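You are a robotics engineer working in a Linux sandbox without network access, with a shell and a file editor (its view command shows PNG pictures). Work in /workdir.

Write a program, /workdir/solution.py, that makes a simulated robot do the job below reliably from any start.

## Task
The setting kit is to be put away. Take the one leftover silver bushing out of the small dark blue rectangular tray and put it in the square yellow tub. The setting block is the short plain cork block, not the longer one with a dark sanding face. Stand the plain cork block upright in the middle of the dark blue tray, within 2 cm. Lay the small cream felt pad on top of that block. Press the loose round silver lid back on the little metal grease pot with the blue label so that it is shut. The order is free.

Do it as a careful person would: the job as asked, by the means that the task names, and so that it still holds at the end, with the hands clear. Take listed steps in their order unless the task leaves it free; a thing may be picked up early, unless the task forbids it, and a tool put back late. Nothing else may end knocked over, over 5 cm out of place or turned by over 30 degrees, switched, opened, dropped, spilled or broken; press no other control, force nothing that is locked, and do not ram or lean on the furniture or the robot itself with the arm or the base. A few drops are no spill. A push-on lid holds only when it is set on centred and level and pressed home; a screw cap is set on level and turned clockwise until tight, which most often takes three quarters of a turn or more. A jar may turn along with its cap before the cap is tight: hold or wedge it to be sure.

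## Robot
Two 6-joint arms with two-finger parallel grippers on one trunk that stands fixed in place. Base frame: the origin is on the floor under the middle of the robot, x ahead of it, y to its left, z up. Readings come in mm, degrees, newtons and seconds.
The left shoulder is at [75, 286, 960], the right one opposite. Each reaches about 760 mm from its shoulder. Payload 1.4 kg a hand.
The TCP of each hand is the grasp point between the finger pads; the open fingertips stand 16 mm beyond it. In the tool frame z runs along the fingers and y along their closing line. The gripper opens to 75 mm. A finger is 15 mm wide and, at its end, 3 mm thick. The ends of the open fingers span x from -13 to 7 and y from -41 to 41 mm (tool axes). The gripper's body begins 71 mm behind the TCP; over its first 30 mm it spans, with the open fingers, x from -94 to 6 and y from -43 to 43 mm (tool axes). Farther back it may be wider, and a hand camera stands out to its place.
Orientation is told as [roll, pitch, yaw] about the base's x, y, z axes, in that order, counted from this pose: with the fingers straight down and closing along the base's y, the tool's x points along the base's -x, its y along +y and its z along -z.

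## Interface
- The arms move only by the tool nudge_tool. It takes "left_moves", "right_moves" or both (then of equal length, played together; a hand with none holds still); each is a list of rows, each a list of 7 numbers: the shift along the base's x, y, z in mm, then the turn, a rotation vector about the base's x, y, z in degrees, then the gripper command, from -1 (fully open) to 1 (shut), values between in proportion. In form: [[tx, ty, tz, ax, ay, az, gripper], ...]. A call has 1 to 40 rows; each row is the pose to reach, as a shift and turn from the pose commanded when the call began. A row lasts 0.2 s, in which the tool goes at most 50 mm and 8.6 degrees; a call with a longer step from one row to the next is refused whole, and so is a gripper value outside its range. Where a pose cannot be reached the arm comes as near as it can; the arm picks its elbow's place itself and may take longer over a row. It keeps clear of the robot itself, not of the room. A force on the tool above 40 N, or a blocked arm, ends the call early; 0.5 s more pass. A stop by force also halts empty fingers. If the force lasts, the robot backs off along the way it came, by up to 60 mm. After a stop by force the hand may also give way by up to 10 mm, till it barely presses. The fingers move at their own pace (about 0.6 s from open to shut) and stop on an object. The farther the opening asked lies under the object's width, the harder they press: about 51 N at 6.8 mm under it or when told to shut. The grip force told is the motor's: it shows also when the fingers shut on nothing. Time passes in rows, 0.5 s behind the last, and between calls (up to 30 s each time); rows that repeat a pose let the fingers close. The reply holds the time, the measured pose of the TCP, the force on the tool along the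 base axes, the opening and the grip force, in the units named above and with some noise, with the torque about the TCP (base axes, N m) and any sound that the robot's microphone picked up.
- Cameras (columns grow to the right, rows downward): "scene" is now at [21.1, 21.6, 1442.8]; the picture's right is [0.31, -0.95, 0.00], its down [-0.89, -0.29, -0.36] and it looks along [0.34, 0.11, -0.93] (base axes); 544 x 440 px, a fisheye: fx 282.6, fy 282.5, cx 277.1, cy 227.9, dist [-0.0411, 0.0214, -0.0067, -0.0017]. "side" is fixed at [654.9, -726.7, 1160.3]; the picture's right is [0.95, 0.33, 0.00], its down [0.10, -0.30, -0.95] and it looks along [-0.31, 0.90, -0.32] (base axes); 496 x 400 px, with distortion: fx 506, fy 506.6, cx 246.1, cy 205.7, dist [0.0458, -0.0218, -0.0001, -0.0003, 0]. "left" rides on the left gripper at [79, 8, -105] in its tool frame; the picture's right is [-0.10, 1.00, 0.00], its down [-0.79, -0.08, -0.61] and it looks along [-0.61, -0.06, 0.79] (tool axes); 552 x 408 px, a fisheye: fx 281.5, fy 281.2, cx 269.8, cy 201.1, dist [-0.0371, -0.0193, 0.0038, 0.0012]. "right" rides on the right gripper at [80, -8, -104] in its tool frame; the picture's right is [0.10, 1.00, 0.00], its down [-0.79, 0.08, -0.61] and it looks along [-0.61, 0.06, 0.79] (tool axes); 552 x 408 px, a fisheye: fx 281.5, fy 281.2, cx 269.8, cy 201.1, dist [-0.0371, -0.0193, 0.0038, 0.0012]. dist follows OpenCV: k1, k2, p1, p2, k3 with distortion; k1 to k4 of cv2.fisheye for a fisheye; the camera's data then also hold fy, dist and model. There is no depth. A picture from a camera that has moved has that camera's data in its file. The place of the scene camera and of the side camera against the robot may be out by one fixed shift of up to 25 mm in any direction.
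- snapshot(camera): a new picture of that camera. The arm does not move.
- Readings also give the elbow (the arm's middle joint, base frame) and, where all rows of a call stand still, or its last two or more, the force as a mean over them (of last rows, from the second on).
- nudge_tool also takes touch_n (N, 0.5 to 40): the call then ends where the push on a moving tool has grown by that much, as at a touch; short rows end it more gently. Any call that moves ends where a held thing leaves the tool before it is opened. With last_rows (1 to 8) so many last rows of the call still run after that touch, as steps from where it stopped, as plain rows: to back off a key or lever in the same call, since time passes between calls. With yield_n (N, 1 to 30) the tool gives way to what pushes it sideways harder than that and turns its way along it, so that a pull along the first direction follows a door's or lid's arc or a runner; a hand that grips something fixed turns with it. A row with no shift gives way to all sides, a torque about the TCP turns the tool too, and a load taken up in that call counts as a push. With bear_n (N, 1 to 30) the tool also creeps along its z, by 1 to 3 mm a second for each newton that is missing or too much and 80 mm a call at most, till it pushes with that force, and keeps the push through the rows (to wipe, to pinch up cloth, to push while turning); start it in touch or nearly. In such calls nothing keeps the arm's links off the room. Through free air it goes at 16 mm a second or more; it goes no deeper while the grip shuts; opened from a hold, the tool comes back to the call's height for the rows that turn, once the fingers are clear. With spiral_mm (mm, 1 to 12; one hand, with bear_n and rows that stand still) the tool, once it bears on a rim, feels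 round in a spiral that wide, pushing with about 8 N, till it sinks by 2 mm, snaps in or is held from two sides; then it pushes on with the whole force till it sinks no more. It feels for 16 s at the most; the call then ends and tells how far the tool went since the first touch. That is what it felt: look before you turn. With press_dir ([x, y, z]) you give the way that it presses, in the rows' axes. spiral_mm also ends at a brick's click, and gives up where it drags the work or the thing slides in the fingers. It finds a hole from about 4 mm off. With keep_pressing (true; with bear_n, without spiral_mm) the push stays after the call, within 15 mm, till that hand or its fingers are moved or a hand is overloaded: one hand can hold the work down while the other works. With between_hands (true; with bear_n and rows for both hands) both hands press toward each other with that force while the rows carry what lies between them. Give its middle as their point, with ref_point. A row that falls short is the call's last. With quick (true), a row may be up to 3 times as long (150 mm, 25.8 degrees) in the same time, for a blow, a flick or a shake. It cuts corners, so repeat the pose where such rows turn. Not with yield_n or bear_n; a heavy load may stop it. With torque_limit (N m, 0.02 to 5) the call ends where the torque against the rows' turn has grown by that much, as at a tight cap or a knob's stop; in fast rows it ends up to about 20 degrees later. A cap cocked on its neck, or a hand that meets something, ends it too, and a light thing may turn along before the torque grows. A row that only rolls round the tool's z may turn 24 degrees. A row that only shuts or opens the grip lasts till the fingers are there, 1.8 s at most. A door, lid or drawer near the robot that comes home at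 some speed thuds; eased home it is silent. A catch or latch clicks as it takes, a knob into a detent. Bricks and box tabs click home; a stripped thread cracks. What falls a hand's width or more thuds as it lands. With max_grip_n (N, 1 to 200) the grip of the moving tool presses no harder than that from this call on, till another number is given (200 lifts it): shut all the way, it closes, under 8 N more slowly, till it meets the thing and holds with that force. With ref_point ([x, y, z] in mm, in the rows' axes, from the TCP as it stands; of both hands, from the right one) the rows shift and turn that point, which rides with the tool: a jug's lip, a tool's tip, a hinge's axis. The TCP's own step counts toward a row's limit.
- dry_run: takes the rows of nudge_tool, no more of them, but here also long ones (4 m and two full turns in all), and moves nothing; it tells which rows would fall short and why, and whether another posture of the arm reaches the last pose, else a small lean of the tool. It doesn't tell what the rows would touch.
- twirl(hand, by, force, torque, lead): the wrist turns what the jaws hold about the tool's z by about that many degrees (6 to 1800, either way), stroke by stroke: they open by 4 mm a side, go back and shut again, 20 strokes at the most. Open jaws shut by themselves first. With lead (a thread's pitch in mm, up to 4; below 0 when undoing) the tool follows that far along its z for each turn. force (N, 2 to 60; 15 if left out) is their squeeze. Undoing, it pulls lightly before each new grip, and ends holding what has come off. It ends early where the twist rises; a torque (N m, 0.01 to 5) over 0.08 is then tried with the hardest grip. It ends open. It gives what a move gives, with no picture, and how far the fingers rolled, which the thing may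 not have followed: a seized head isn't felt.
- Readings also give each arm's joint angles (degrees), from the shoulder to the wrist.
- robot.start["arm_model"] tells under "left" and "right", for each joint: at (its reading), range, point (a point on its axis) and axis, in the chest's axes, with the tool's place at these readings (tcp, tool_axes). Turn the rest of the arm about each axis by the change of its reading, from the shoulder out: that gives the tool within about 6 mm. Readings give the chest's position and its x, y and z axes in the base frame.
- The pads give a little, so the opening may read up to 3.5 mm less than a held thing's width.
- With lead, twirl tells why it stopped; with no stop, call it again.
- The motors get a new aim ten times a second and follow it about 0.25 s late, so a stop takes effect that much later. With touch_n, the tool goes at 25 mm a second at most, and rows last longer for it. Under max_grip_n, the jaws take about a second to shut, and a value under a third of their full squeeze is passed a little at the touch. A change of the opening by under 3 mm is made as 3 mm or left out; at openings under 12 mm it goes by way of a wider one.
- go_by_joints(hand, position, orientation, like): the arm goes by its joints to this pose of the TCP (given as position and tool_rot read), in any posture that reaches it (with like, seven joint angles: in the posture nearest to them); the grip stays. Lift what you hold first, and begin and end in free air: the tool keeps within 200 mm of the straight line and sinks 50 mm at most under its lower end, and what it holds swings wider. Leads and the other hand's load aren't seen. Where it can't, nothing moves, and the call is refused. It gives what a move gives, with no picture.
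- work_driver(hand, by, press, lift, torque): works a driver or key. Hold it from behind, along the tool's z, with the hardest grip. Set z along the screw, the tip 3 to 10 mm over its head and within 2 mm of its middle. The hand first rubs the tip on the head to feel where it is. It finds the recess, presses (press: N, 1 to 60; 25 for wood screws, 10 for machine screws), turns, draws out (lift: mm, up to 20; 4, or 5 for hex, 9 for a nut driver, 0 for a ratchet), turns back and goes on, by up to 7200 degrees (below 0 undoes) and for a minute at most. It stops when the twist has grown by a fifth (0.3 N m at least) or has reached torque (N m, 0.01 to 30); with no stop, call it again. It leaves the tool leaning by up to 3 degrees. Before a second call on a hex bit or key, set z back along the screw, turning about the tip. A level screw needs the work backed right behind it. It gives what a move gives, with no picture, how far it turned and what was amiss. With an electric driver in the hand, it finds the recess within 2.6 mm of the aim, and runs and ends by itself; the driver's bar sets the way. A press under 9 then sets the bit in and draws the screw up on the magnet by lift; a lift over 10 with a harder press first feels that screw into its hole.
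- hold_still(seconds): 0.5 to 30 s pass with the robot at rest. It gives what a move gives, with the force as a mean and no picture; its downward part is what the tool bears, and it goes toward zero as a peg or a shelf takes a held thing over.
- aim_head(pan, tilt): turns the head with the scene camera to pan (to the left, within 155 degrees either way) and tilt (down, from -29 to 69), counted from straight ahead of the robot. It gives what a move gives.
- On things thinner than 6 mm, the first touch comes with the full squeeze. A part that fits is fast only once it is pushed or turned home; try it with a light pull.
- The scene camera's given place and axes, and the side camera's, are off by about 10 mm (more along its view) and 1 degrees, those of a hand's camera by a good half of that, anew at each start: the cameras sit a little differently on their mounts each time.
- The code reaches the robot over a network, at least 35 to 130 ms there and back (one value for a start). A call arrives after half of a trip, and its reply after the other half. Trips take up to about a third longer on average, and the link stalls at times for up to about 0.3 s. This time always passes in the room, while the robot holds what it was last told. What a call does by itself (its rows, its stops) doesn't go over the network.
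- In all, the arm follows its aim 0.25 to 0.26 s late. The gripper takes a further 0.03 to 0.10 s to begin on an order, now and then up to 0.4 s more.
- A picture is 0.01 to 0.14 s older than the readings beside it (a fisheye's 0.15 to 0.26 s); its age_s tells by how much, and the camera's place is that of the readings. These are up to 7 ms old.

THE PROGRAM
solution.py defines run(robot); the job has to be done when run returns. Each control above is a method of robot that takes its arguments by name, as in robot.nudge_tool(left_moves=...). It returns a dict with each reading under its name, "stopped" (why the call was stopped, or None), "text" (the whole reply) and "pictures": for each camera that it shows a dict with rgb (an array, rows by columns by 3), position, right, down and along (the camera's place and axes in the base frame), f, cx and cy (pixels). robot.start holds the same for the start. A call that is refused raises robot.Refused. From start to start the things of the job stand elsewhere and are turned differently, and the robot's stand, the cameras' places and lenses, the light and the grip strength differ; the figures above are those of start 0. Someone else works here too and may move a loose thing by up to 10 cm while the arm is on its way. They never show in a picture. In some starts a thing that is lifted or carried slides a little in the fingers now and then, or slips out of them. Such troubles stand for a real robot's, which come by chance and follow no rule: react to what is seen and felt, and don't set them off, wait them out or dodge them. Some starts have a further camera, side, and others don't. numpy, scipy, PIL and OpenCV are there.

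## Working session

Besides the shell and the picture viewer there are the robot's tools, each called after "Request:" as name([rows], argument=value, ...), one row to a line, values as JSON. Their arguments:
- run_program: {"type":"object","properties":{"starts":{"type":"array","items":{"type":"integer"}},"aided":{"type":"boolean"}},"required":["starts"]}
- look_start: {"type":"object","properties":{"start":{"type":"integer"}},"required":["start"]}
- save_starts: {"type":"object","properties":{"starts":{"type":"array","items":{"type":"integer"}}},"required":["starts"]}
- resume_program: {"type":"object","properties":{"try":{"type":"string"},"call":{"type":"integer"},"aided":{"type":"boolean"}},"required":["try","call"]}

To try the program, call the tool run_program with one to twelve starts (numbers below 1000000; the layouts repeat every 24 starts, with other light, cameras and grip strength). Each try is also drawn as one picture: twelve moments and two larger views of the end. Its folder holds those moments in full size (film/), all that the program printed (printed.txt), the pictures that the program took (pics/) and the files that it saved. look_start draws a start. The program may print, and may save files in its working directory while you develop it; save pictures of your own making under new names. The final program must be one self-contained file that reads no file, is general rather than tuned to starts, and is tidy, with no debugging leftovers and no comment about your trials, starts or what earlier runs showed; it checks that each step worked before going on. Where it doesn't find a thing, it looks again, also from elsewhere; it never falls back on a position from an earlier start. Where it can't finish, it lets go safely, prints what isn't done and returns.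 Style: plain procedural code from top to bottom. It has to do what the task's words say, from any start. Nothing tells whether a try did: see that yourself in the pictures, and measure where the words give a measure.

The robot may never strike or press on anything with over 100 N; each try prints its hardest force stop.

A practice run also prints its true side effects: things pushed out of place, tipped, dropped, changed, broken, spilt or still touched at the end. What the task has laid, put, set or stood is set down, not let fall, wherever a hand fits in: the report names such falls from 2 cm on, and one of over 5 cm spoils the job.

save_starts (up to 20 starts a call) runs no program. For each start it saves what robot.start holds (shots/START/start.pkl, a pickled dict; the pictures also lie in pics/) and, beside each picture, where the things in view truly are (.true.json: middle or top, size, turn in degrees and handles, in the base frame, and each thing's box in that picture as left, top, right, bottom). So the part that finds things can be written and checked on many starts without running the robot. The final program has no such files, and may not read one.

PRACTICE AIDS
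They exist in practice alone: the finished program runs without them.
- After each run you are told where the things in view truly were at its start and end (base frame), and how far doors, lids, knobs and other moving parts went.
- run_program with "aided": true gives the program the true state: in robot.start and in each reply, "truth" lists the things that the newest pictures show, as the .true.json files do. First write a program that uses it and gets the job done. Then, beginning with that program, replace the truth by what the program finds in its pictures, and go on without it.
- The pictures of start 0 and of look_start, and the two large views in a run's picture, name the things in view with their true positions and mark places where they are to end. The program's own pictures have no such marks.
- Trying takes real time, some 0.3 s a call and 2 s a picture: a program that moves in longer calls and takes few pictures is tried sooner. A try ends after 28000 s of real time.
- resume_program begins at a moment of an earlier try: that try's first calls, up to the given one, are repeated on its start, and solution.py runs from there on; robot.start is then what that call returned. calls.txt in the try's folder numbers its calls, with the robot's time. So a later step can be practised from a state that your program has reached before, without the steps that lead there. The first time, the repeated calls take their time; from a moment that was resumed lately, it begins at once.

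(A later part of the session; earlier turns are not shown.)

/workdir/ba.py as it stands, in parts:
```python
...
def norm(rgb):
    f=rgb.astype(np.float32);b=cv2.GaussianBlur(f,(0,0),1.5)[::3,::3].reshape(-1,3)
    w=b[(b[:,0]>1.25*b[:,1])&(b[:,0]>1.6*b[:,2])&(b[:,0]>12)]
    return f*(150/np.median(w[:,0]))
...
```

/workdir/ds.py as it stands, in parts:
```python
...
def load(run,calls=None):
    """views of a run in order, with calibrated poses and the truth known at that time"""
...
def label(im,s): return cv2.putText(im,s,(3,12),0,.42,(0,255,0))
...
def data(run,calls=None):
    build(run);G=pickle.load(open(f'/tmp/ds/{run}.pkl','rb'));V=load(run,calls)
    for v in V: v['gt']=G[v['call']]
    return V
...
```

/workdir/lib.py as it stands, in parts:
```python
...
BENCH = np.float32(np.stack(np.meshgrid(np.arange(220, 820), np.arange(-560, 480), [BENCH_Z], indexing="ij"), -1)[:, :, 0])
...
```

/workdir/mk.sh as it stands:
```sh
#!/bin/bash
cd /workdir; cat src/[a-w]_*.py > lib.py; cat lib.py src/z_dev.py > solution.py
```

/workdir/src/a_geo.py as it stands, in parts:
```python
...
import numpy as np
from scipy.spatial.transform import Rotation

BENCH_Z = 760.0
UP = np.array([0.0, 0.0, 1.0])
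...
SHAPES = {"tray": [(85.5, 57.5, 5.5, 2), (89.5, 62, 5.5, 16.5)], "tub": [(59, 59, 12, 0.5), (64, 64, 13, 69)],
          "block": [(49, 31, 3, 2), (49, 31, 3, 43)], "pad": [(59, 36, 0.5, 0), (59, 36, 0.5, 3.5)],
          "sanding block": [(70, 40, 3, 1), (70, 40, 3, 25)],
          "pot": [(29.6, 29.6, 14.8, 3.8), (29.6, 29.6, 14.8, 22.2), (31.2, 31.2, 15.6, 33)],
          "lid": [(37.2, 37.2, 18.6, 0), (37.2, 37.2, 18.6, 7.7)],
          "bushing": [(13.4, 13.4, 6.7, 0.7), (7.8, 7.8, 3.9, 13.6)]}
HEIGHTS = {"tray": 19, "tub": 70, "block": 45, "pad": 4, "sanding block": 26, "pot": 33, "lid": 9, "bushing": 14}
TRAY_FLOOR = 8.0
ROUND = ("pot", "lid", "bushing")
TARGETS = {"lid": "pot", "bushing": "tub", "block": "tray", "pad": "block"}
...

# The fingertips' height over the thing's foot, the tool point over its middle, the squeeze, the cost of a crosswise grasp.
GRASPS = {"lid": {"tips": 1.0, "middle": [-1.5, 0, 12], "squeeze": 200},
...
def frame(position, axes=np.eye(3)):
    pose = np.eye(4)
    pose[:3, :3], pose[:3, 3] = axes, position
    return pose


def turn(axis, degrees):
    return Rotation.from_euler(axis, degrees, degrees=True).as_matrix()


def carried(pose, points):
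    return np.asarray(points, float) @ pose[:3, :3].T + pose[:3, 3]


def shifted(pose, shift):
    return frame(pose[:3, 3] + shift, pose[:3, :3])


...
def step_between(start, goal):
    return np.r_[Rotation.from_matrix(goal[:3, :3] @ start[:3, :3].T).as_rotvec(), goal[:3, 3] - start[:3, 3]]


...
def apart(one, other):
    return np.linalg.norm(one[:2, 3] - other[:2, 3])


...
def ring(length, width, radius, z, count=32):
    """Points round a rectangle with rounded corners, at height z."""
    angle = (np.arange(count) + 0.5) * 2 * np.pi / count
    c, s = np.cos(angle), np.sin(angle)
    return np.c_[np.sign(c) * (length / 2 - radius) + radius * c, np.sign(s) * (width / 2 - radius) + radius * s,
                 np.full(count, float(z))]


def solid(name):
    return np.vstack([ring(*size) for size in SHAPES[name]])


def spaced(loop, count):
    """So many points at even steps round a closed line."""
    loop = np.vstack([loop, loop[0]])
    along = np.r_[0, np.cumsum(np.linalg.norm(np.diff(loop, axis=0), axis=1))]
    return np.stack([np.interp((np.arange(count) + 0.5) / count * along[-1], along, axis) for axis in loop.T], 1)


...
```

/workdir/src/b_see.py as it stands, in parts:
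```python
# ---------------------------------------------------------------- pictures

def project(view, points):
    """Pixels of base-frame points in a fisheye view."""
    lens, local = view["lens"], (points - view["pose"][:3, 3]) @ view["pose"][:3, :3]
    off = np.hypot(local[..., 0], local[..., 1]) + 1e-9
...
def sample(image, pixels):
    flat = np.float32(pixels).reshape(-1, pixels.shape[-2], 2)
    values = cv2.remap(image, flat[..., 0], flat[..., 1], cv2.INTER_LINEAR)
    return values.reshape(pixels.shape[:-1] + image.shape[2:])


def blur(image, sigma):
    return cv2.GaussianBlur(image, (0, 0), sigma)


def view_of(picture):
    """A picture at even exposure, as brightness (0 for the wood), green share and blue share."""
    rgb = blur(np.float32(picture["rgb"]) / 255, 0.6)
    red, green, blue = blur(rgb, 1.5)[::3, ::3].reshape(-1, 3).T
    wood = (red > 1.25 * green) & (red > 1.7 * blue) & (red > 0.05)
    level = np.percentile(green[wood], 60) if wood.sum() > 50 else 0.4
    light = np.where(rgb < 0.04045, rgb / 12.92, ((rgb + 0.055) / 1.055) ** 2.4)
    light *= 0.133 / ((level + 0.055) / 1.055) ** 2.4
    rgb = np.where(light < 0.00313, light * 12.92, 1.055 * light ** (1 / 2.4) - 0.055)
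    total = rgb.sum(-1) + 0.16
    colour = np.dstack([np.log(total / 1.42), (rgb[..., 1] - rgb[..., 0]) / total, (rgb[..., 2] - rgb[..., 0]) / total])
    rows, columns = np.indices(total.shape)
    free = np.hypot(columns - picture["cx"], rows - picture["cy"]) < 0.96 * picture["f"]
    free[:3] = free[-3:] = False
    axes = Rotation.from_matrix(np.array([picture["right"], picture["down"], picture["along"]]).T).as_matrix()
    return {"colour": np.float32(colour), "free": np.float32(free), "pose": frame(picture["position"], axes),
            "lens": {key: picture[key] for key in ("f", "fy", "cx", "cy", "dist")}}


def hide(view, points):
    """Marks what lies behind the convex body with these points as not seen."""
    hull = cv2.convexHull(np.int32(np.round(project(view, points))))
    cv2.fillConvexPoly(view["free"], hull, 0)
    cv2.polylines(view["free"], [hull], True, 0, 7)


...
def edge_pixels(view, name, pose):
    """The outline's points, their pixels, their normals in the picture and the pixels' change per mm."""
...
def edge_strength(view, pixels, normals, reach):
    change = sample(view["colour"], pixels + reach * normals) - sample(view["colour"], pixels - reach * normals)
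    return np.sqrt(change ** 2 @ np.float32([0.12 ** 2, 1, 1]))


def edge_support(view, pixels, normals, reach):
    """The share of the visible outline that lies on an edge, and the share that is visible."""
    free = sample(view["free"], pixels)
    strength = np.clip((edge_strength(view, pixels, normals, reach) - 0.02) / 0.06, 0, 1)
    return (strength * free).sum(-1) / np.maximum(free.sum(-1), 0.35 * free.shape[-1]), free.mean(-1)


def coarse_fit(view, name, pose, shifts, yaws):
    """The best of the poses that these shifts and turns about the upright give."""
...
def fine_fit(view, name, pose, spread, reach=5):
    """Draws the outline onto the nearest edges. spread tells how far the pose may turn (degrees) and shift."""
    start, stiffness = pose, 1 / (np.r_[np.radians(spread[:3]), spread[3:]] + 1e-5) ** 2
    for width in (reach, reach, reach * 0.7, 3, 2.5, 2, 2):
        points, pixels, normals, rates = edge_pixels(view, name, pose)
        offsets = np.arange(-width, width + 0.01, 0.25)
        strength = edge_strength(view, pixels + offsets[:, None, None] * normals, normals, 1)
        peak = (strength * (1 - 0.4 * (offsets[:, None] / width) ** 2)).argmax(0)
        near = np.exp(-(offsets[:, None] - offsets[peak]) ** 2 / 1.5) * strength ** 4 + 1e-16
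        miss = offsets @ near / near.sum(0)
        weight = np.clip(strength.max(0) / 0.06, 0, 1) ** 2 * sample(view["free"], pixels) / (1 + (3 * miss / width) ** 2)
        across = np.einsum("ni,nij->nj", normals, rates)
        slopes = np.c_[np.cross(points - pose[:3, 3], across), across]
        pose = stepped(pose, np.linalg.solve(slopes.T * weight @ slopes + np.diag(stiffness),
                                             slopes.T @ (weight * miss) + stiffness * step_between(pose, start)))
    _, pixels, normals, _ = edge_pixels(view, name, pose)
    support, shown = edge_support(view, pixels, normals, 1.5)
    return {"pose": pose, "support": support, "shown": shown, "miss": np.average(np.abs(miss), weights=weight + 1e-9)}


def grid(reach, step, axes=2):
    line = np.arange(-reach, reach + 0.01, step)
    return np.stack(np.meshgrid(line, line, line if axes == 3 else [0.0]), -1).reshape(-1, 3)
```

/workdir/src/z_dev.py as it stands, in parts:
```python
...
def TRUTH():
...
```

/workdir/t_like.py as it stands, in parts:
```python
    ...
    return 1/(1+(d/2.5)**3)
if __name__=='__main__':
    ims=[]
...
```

View /tmp/m.png

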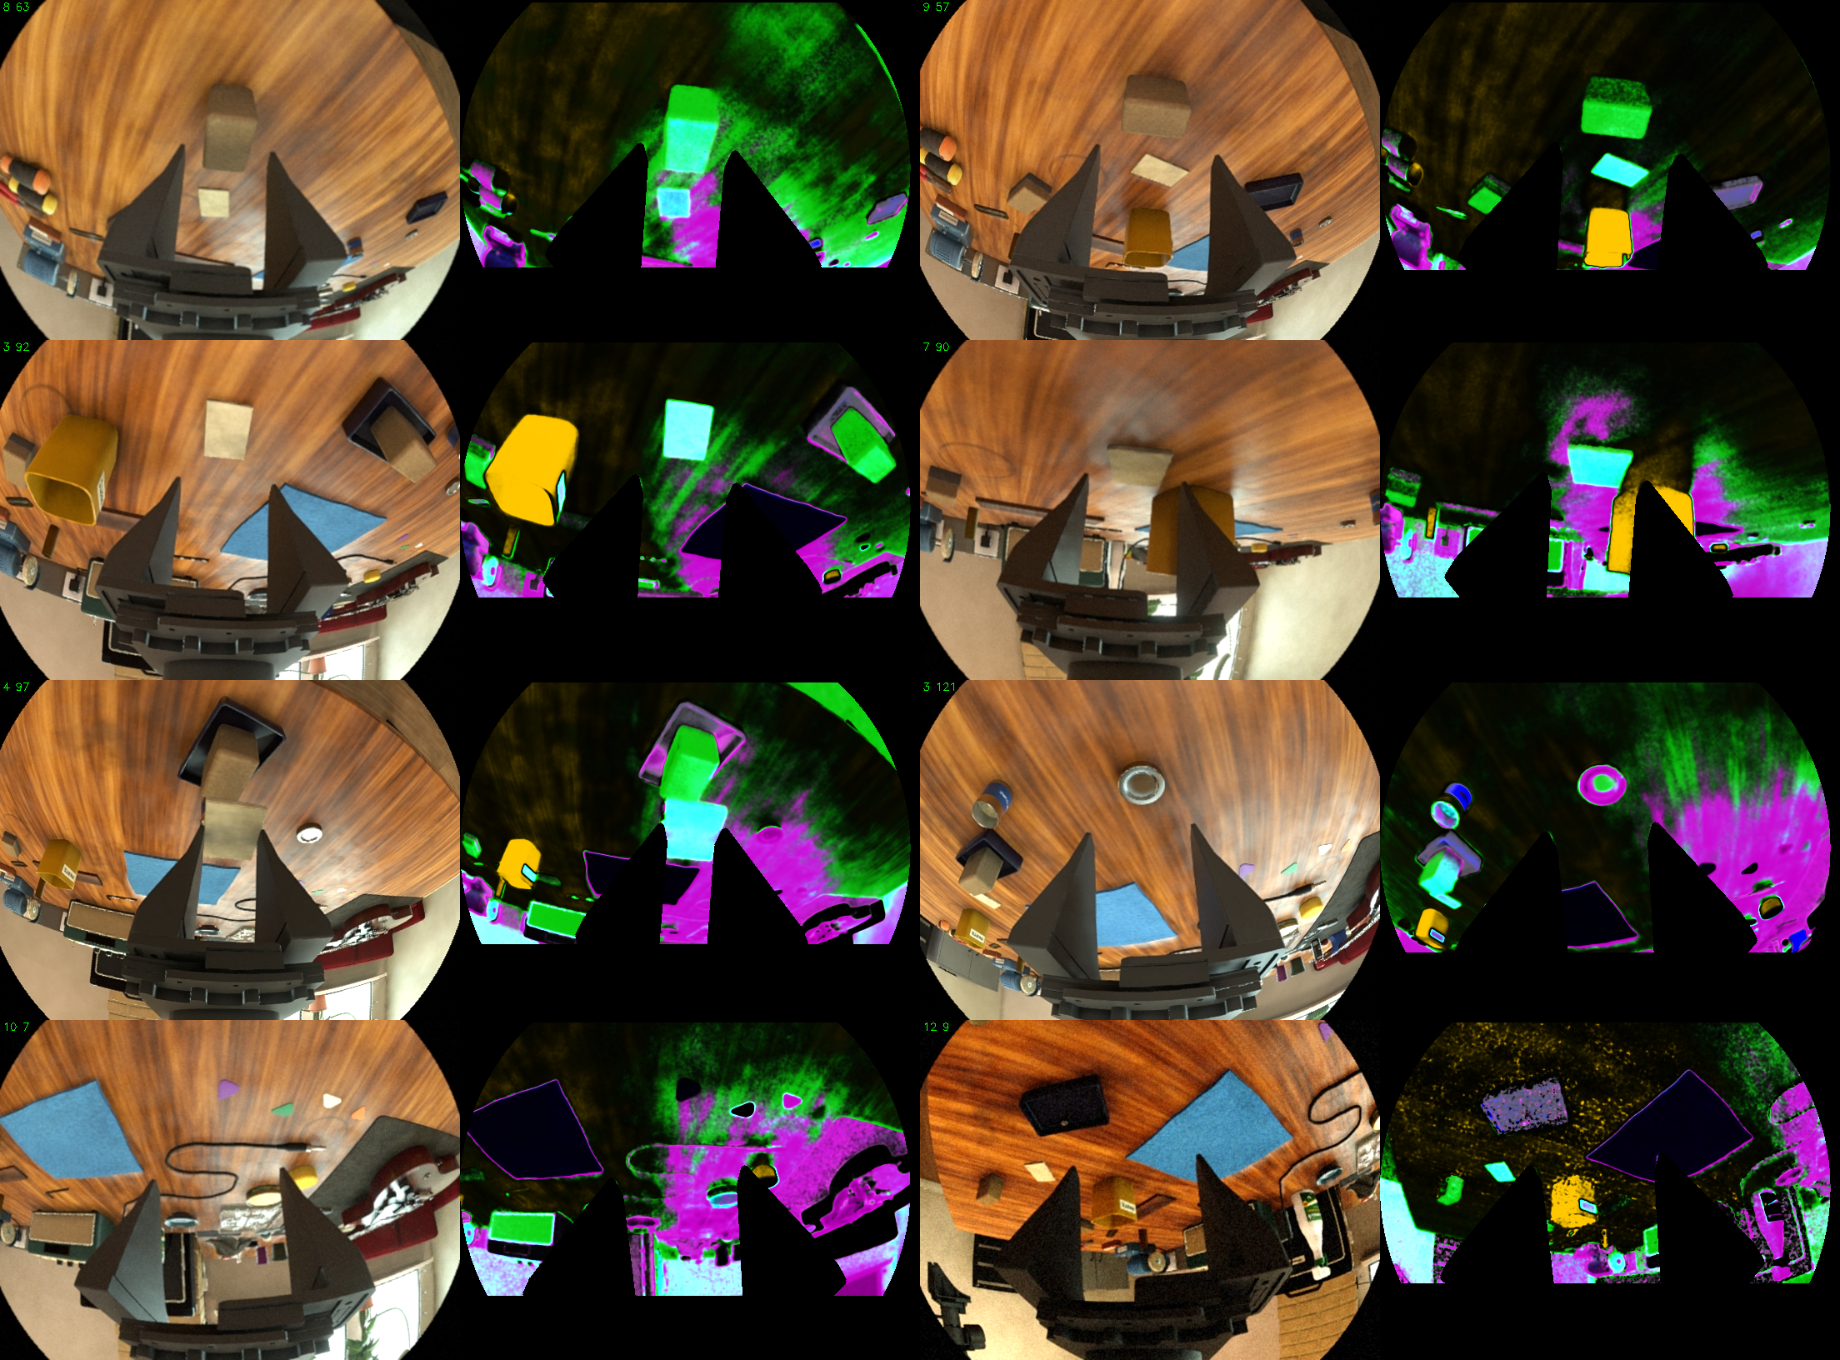

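```bash
cd /workdir && export OMP_NUM_THREADS=1; python3 - <<'E'
p='src/a_geo.py';s=open(p).read()
s=s.replace('''from scipy.spatial''','''from scipy.signal import fftconvolve
from scipy.spatial''')
s=s.replace('''# The fingertips' height over''','''# Each thing's colour and its spread, as brightness, yellowness and blue share; the pot's is that of its label.
CORK = [(-0.2, 0.02, -0.19), (0.6, 0.016, 0.05)]
METAL = [(0.1, 0.015, -0.06), (0.9, 0.02, 0.075)]
COLOURS = {"tub": [(-0.4, 0.07, -0.47), (0.6, 0.04, 0.09)], "tray": [(-1.0, -0.02, 0.0), (0.55, 0.04, 0.08)],
           "pot": [(-0.65, -0.05, 0.13), (0.5, 0.045, 0.11)], "block": CORK, "sanding block": CORK,
           "pad": [(0.4, 0.034, -0.13), (0.45, 0.014, 0.04)], "lid": METAL, "bushing": METAL}

# The fingertips' height over''')
open(p,'w').write(s)
p='src/b_see.py';s=open(p).read()
s=s.replace('''    strength = np.clip((edge_strength(view, pixels, normals, reach) - 0.02) / 0.06, 0, 1)
''','''    across, along = (edge_strength(view, pixels, way, reach) for way in (normals, normals[:, ::-1] * [1, -1]))
    strength = np.sqrt(np.clip((across - along - 0.006) / 0.06, 0, 1))
''')
s=s.replace("support, shown = edge_support(view, pixels, normals, 1.5)","support, shown = edge_support(view, pixels, normals, 2)")
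s=s.replace('''np.float32([0.12 ** 2, 1, 1]))''','''CONTRAST ** 2)''')
s=s.replace('''# ---------------------------------------------------------------- pictures
''','''# ---------------------------------------------------------------- pictures

CONTRAST = np.float32([0.12, 1, 1])

''')
open(p,'w').write(s)
E
cat > src/d_find.py <<'E'
# ---------------------------------------------------------------- finding things

def upright(point, yaw=0):
    return frame(point, turn("z", yaw))


def likeness(colours, name):
    """From 0 to 1, how like the thing's own these colours are."""
    bright, green, blue = np.moveaxis(colours, -1, 0)
    off = (np.stack([bright, green - 0.55 * blue, blue], -1) - COLOURS[name][0]) / COLOURS[name][1]
    return 1 / (1 + ((off ** 2).sum(-1) / 2.5) ** 3)


def without(view, things):
    """A copy of the view with these things masked."""
    view = dict(view, free=view["free"].copy())
    for name, pose in things.items():
        if (pose[:3, 3] - view["pose"][:3, 3]) @ view["pose"][:3, 2] > 30:
            hide(view, carried(pose, solid(name)))
    return view


def in_sight(view, name, pose):
    """Whether the view shows enough of a thing at this pose, near and steeply enough to fit it."""
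    sight = view["pose"][:3, 3] - pose[:3, 3]
    if np.linalg.norm(sight) > (260 if name == "bushing" else 400) or sight[2] < 0.38 * np.linalg.norm(sight):
        return False
    return sample(view["free"], edge_pixels(view, name, pose)[1]).mean() > 0.45


def rating(view, name, pose):
    """From 0 to 1, how well a thing at this pose accounts for the edges and the colour seen there."""
    patch = np.vstack([spaced(ring(*SHAPES[name][-1]), 20) * [part, part, 1] for part in (0.45, 0.8)])
    if name == "pot":
        facing = carried(np.linalg.inv(pose), view["pose"][:3, 3])
        patch = np.vstack([ring(30, 30, 15, z) for z in (8, 13, 18)])
        patch = patch[patch[:, :2] @ facing[:2] > 9 * np.linalg.norm(facing[:2])]
    pixels = project(view, carried(pose, patch))
    free = sample(view["free"], pixels) + 0.01
    colour = np.average(likeness(sample(view["smooth"], pixels), name), weights=free)
    support = edge_support(view, *edge_pixels(view, name, pose)[1:3], 2)[0]
    return support * min(1, 0.4 + 1.2 * colour)


def track(view, name, pose, distance=12):
    """The pose near the one expected that fits the view best."""
    round_one = name in ROUND
    pose = coarse_fit(view, name, pose, grid(distance, 1.5), [0] if round_one else [-8, -4, 0, 4, 8])
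    return fine_fit(view, name, pose, [0, 0, 0 if round_one else 10, 10, 10, 0])["pose"]


def guesses(view, name, foot):
    """Poses at this level where edges run like the rim of the thing's top, in colours like its own."""
    length, width, radius, top = SHAPES[name][-1]
    plane = BENCH[::2, ::2] + np.float32((foot + top - BENCH_Z) * UP)
    pixels, sight = project(view, plane), view["pose"][:3, 3] - plane
    free = sample(view["free"], pixels) * (np.linalg.norm(sight, axis=-1) < 420)
    flat = sample(view["smooth"], pixels)
    down, across = np.gradient(flat * CONTRAST, axis=(0, 1))
    edges = ((down + 1j * across) ** 2).sum(-1) * free
    edges /= np.maximum(np.abs(edges), 0.02 ** 2)
    colour = blur(likeness(flat, name) * free, width / (2 if name == "pot" else 7))
    colour = np.minimum(1, 0.1 + colour * (15 if name == "pot" else 1.6))
    yaws, fits = range(0, 1 if name in ROUND else 90 if length == width else 180, 10), []
    for yaw in yaws:
        rim = spaced(ring(length, width, radius, 0), 96) @ turn("z", yaw).T @ [0.5, 0.5j, 0]
        along, mould = np.gradient(rim), np.zeros((61, 61), np.complex64)
        np.add.at(mould, (np.int32(30.5 + rim.real), np.int32(30.5 + rim.imag)), -np.conj(along / np.abs(along)) ** 2)
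        fits.append(fftconvolve(edges, mould / 96, "same").real * colour)
    merit = np.float32(np.max(fits, 0))
    peaks = np.argwhere((merit == cv2.dilate(merit, np.ones((15, 15)))) & (merit > 0.17))
    peaks = sorted(map(tuple, peaks), key=merit.__getitem__, reverse=True)[:3]
    return [upright([*plane[peak][:2], foot], yaws[np.argmax([fit[peak] for fit in fits])]) for peak in peaks]


def notice(arm, view):
    """Brings the poses of the things up to date from a view, and tells which of them it shows."""
    things, seen = arm["things"], set()
    for name, pose in TRUTH().items():
        if name == arm["load"] or not in_sight(view, name, pose):
            continue
        pose = track(view, name, pose, 16)
        if rating(view, name, pose) > 0.5:
            things[name] = pose
            seen.add(name)
    return seen


E
python3 - <<'E'
p='/workdir/src/b_see.py';s=open(p).read()
s=s.replace('''    return {"colour": np.float32(colour), "free": np.float32(free), "pose": frame(picture["position"], axes),
''','''    return {"colour": colour, "smooth": blur(colour, 0.8), "free": np.float32(free), "pose": frame(picture["position"], axes),
''').replace('''    rows, columns = np.indices''','''    colour = np.float32(colour)
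    rows, columns = np.indices''')
open(p,'w').write(s)
E
./mk.sh; cat > t_det.py <<'E'
from ds import *
import sys,time
def loadmask(v):
    if v['load']: v=without(v,{v['load']:v['pose']@np.linalg.inv(v['mount'])@v['held']})
    return v
def err(n,p,g):
    d=step_between(g,p);per={'tub':90}.get(n,180)
    return np.linalg.norm(d[3:5]),0 if n in ROUND else abs((np.degrees(d[2])+per/2)%per-per/2)
def nearer(v,G,n):
    d=lambda m:np.linalg.norm(G[m][:3,3]+UP*HEIGHTS[m]-v['pose'][:3,3])
    return {m:p for m,p in G.items() if m not in(n,v['load']) and d(m)<d(n) and not(m=='tray' and n in('bushing','block'))}
if __name__=='__main__':
    R=[];rng=np.random.default_rng(0)
    for run in sys.argv[2:]:
        for v in data(run):
            G=v['gt'];v=loadmask(v)
            for n in G:
                if n==v['load'] or n not in v['fresh'] or v['raw'][n]['tilt']>3: continue
                if n=='bushing' and G[n][2,3]<766: continue
                u=without(v,nearer(v,G,n));g=G[n]
                if not in_sight(u,n,g): continue
                t=time.time();p=track(u,n,shifted(g,[*rng.uniform(-6,6,2),0]));t=time.time()-t
                r=dict(run=run,call=v['call'],n=n,err=err(n,p,g),rate=rating(u,n,p),dist=np.linalg.norm(v['pose'][:3,3]-g[:3,3]),t=t,z=g[2,3],elev=(v['pose'][2,3]-g[2,3])/np.linalg.norm(v['pose'][:3,3]-g[:3,3]),shown=sample(u['free'],edge_pixels(u,n,p)[1]).mean())
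                far=[rating(u,n,q) for q in[track(u,n,shifted(g,[80*np.cos(a),80*np.sin(a),0])) for a in rng.uniform(0,6.3,1)] if in_sight(u,n,q)]
                r['far']=far
                if n!='bushing' and v['call']%3==0 and abs(g[2,3]-760)<2:
                    t=time.time();C=[track(v,n,c,6) for c in guesses(v,n,BENCH_Z)];r['tg']=time.time()-t
                    r['cands']=[(err(n,c,g)[0],rating(v,n,c),min(G,key=lambda m:np.linalg.norm(project(v,G[m][:3,3]+UP*HEIGHTS[m]/2)-project(v,c[:3,3]+UP*HEIGHTS[n]/2)))) for c in C if in_sight(v,n,c)]
                R.append(r)
    pickle.dump(R,open(sys.argv[1],'wb'))
E
cat > t_det2.py <<'E'
import pickle,numpy as np,sys
np.set_printoptions(precision=2,suppress=True,linewidth=200)
R=pickle.load(open('/tmp/a.pkl','rb'))+pickle.load(open('/tmp/b.pkl','rb'))
for n in sorted({r['n'] for r in R}):
    A=[r for r in R if r['n']==n];e=np.array([r['err'] for r in A]);ra=np.array([r['rate'] for r in A]);far=[x for r in A for x in r['far']]
    print(f'{n:14s}',len(A),'err',np.percentile(e[:,0],[50,90,99]),'yaw',np.percentile(e[:,1],[50,99]),'rate',np.percentile(ra,[0,2,10,50]),'far',np.percentile(far,[50,90,98,100]),'t %.3f'%np.mean([r['t'] for r in A]))
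    B=[r for r in A if 'cands' in r]
    if B: print('      search',len(B),'hit',sum(any(c[0]<8 and c[1]>.55 for c in r['cands']) for r in B),'false',sorted([(round(float(c[1]),2),c[2]) for r in B for c in r['cands'] if c[0]>=8],reverse=True)[:7],'t %.2f'%np.mean([r['tg'] for r in B]))
    bad=[r for r in A if r['rate']<.6 or r['err'][0]>5]
    print('      bad',[(r['run'][9:],r['call'],round(float(r['rate']),2),round(float(r['err'][0])),round(r['dist'])) for r in bad[:9]],len(bad))
E
(python3 t_det.py /tmp/a.pkl 010_start{3,12,4,5} & python3 t_det.py /tmp/b.pkl 010_start{7,8,9,10}; wait); python3 t_det2.py
```

```text
block          110 err [1.2  2.14 4.93] yaw [ 0.8  16.18] rate [0.41 0.54 0.74 0.94] far [0.1  0.23 0.44 0.62] t 0.015
      search 22 hit 20 false [(0.73, 'sanding block'), (0.7, 'sanding block'), (0.69, 'sanding block'), (0.66, 'sanding block'), (0.59, 'pad'), (0.54, 'tub'), (0.49, 'bushing')] t 0.12
      bad [('12', 128, 0.52, 2, 306), ('12', 157, 0.41, 5, 317), ('8', 100, 0.47, 1, 196), ('10', 160, 0.59, 2, 236)] 4
bushing        25 err [0.9  1.48 6.46] yaw [0. 0.] rate [0.65 0.66 0.74 0.89] far [0.11 0.36 0.46 0.47] t 0.007
      bad [('8', 13, 0.74, 7, 250)] 1
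lid            90 err [0.49 1.12 1.7 ] yaw [0. 0.] rate [0.51 0.54 0.75 1.  ] far [0.12 0.27 0.35 0.97] t 0.006
      search 24 hit 24 false [(1.0, 'pot'), (1.0, 'pot'), (1.0, 'pot'), (1.0, 'pot'), (1.0, 'pot'), (0.99, 'pot'), (0.98, 'pot')] t 0.04
      bad [('8', 31, 0.57, 0, 290), ('10', 83, 0.52, 0, 335), ('10', 89, 0.51, 0, 329), ('10', 121, 0.54, 0, 361)] 4
pad            155 err [0.72 2.09 4.09] yaw [0.42 3.86] rate [0.63 0.71 0.83 0.98] far [0.09 0.16 0.22 0.3 ] t 0.011
      search 46 hit 46 false [(0.76, 'block'), (0.72, 'block'), (0.67, 'tub'), (0.66, 'block'), (0.62, 'block'), (0.58, 'block'), (0.56, 'tub')] t 0.11
      bad [] 0
pot            151 err [0.42 1.13 2.04] yaw [0. 0.] rate [0.83 0.84 0.89 0.95] far [0.09 0.15 0.3  0.53] t 0.007
      search 46 hit 39 false [(0.57, 'tray'), (0.54, 'tray'), (0.54, 'tray'), (0.49, 'tray'), (0.48, 'tray'), (0.47, 'tray'), (0.47, 'bushing')] t 0.06
      bad [] 0
sanding block  64 err [0.97 2.15 3.41] yaw [0.29 1.19] rate [0.89 0.92 0.97 0.99] far [0.13 0.26 0.34 0.48] t 0.015
      search 21 hit 19 false [(0.77, 'block'), (0.75, 'block'), (0.68, 'block'), (0.63, 'block'), (0.63, 'block'), (0.58, 'tray'), (0.57, 'tray')] t 0.12
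      bad [] 0
tray           193 err [0.63 1.35 2.7 ] yaw [0.36 2.31] rate [0.77 0.87 0.96 1.  ] far [0.14 0.21 0.27 0.3 ] t 0.015
      search 56 hit 45 false [(0.67, 'tray'), (0.56, 'tray'), (0.53, 'tray'), (0.52, 'tray'), (0.51, 'tray'), (0.51, 'pot'), (0.51, 'block')] t 0.11
      bad [] 0
tub            121 err [0.85 2.02 2.85] yaw [1.02 8.2 ] rate [0.43 0.45 0.8  0.9 ] far [0.17 0.37 0.44 0.49] t 0.021
      search 38 hit 32 false [(0.67, 'tub'), (0.62, 'pad'), (0.57, 'tub'), (0.52, 'bushing'), (0.51, 'bushing'), (0.5, 'bushing'), (0.49, 'tub')] t 0.09
      bad [('5', 52, 0.46, 1, 165), ('7', 51, 0.54, 1, 166), ('8', 26, 0.92, 6, 395), ('8', 52, 0.43, 2, 173), ('8', 142, 0.46, 1, 305), ('9', 50, 0.45, 2, 161), ('10', 54, 0.43, 1, 170)] 7
```

```bash
cd /workdir && export OMP_NUM_THREADS=1; python3 - <<'E'
p='src/d_find.py';s=open(p).read()
s=s.replace('''    patch = np.vstack([spaced(ring(*SHAPES[name][-1]), 20) * [part, part, 1] for part in (0.45, 0.8)])
''','''    patch = np.vstack([spaced(ring(*SHAPES[name][-1]), 20) * part for part in ([0.45, 0.45, 1], [0.8, 0.8, 1], [0.8, 0.8, 0.4])])
''')
a=s.index('def guesses(')
s=s[:a]+'''def in_tray(things, points):
    if "tray" not in things:
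        return np.zeros(points.shape[:-1], bool)
    return np.all(np.abs(carried(np.linalg.inv(things["tray"]), points)[..., :2]) < [42, 28], axis=-1)


def guesses(view, name, things, foot):
    """Poses on the bench or the tray's floor where edges run like the thing's rim, in colours like its own."""
    length, width, radius, top = max(SHAPES[name])
    plane = BENCH[::2, ::2] + np.float32((foot + top - BENCH_Z) * UP)
    pixels, sight = project(view, plane), view["pose"][:3, 3] - plane
    free = sample(view["free"], pixels) * (np.linalg.norm(sight, axis=-1) < 420)
    flat = sample(view["smooth"], pixels)
    down, across = np.gradient(flat * CONTRAST, axis=(0, 1))
    edges = ((down + 1j * across) ** 2).sum(-1) * free
    edges /= np.maximum(np.abs(edges), 0.02 ** 2)
    colour = blur(likeness(flat, name) * free, width / (2 if name == "pot" else 7))
    colour = np.minimum(1, 0.1 + colour * (15 if name == "pot" else 1.6)) * (in_tray(things, plane) == (foot > BENCH_Z))
    yaws, fits = range(0, 1 if name in ROUND else 90 if length == width else 180, 10), []
    for yaw in yaws:
        rim = spaced(ring(length, width, radius, 0), 96) @ turn("z", yaw).T @ [0.5, 0.5j, 0]
        along, mould = np.gradient(rim), np.zeros((61, 61), np.complex64)
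        np.add.at(mould, (np.int32(30.5 + rim.real), np.int32(30.5 + rim.imag)), -np.conj(along / np.abs(along)) ** 2)
        fits.append(fftconvolve(edges, mould / 96, "same").real * colour)
    merit = np.float32(np.max(fits, 0))
    peaks = np.argwhere((merit == cv2.dilate(merit, np.ones((11, 11)))) & (merit > 0.12))
    peaks = sorted(map(tuple, peaks), key=merit.__getitem__, reverse=True)[:4]
    return [upright([*plane[peak][:2], foot], yaws[np.argmax([fit[peak] for fit in fits])]) for peak in peaks]


def find(views, name, things):
    """The pose of a thing that the views bear out best, or None. What is known to be something else is masked."""
    others = {other: pose for other, pose in things.items() if other != name}
    feet = [BENCH_Z, BENCH_Z + TRAY_FLOOR] if name in TARGETS and "tray" in others else [BENCH_Z]
    masks = {other: pose for other, pose in others.items() if other != "tray" or len(feet) == 1}
    views, best, most = [without(view, masks) for view in views], None, 0.2
    for view in views:
        for guess in [guess for foot in feet for guess in guesses(view, name, others, foot)]:
            pose = track(view, name, guess, 6)
            if in_sight(view, name, pose) and rating(view, name, pose) > 0.7:
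                evidence = sum(rating(other, name, track(other, name, pose, 3)) - 0.5 for other in views
                               if other["hand"] == view["hand"] and in_sight(other, name, pose))
                if evidence > most:
                    best, most = pose, evidence
    return best


def hiding(view, things, name):
    """The things that may stand before this one in the view."""
    def distance(other):
        return np.linalg.norm(things[other][:3, 3] + HEIGHTS[other] * UP - view["pose"][:3, 3])

    return {other: pose for other, pose in things.items() if distance(other) < distance(name)
            and not (other == "tray" and in_tray(things, things[name][:3, 3]))}


def notice(view, things, wanted):
    """Brings the things' poses up to date from a view, and tells which it shows. It seeks those that have left."""
    seen, missing = set(), set(wanted)
    for name, pose in things.items():
        clear = without(view, hiding(view, things, name))
        if in_sight(clear, name, pose):
            pose = track(clear, name, pose)
            if rating(clear, name, pose) > 0.55:
                things[name] = pose
                seen.add(name)
            elif name in TARGETS.values():
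                missing.add(name)
    for name in [name for name in COLOURS if name in missing - seen]:
        pose = find([view], name, things)
        if pose is not None and (name in wanted or apart(pose, things[name]) < 130):
            things[name] = pose
            seen.add(name)
    return seen


'''
open(p,'w').write(s)
p='src/a_geo.py';s=open(p).read()
s=s.replace('''"block": CORK, "sanding block": CORK,''','''"sanding block": CORK, "block": CORK,''')
open(p,'w').write(s)
p='ds.py';s=open(p).read()
open(p,'w').write(s)
E
./mk.sh; cat > t_find.py <<'E'
from t_det import *
for run in sys.argv[1:]:
    V=data(run);S=[v for h in('left','right') for v in[u for u in V if u['hand']==h][:6]];things={};t=time.time();out=[]
    for n in COLOURS:
        p=find(S,n,things)
        if p is not None: things[n]=p
        G=[S[k]['gt'][n] for k in(5,11) if n in S[k]['gt']]
        out.append(f"{n[:5]} "+('NONE' if p is None else '%.0f'%min([err(n,p,g)[0]+abs(p[2,3]-g[2,3]) for g in G]+[999])))
    print(run,*out,'t %.0f'%(time.time()-t),sep=' | ')
E
(python3 t_find.py 010_start{3,12,4,5} & python3 t_find.py 010_start{7,8,9,10}; wait)
```

```text
010_start7 | tub 2 | tray 1 | pot 1 | sandi 3 | block 2 | pad 1 | lid 1 | bushi 2 | t 13
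010_start8 | tub 1 | tray 1 | pot 1 | sandi 1 | block 1 | pad 0 | lid 0 | bushi 7 | t 12
010_start9 | tub 1 | tray 1 | pot 0 | sandi 1 | block 1 | pad 0 | lid 0 | bushi 0 | t 12
010_start10 | tub 1 | tray 0 | pot 1 | sandi 0 | block 0 | pad 1 | lid 1 | bushi 5 | t 12
010_start3 | tub 1 | tray 1 | pot 0 | sandi 0 | block 0 | pad 0 | lid 1 | bushi NONE | t 13
010_start12 | tub 1 | tray 0 | pot 0 | sandi 2 | block 2 | pad 0 | lid 1 | bushi NONE | t 12
010_start4 | tub 0 | tray 0 | pot 0 | sandi 1 | block 2 | pad 1 | lid 0 | bushi 1 | t 12
010_start5 | tub 1 | tray 1 | pot 0 | sandi 1 | block 1 | pad 1 | lid 0 | bushi NONE | t 12
```

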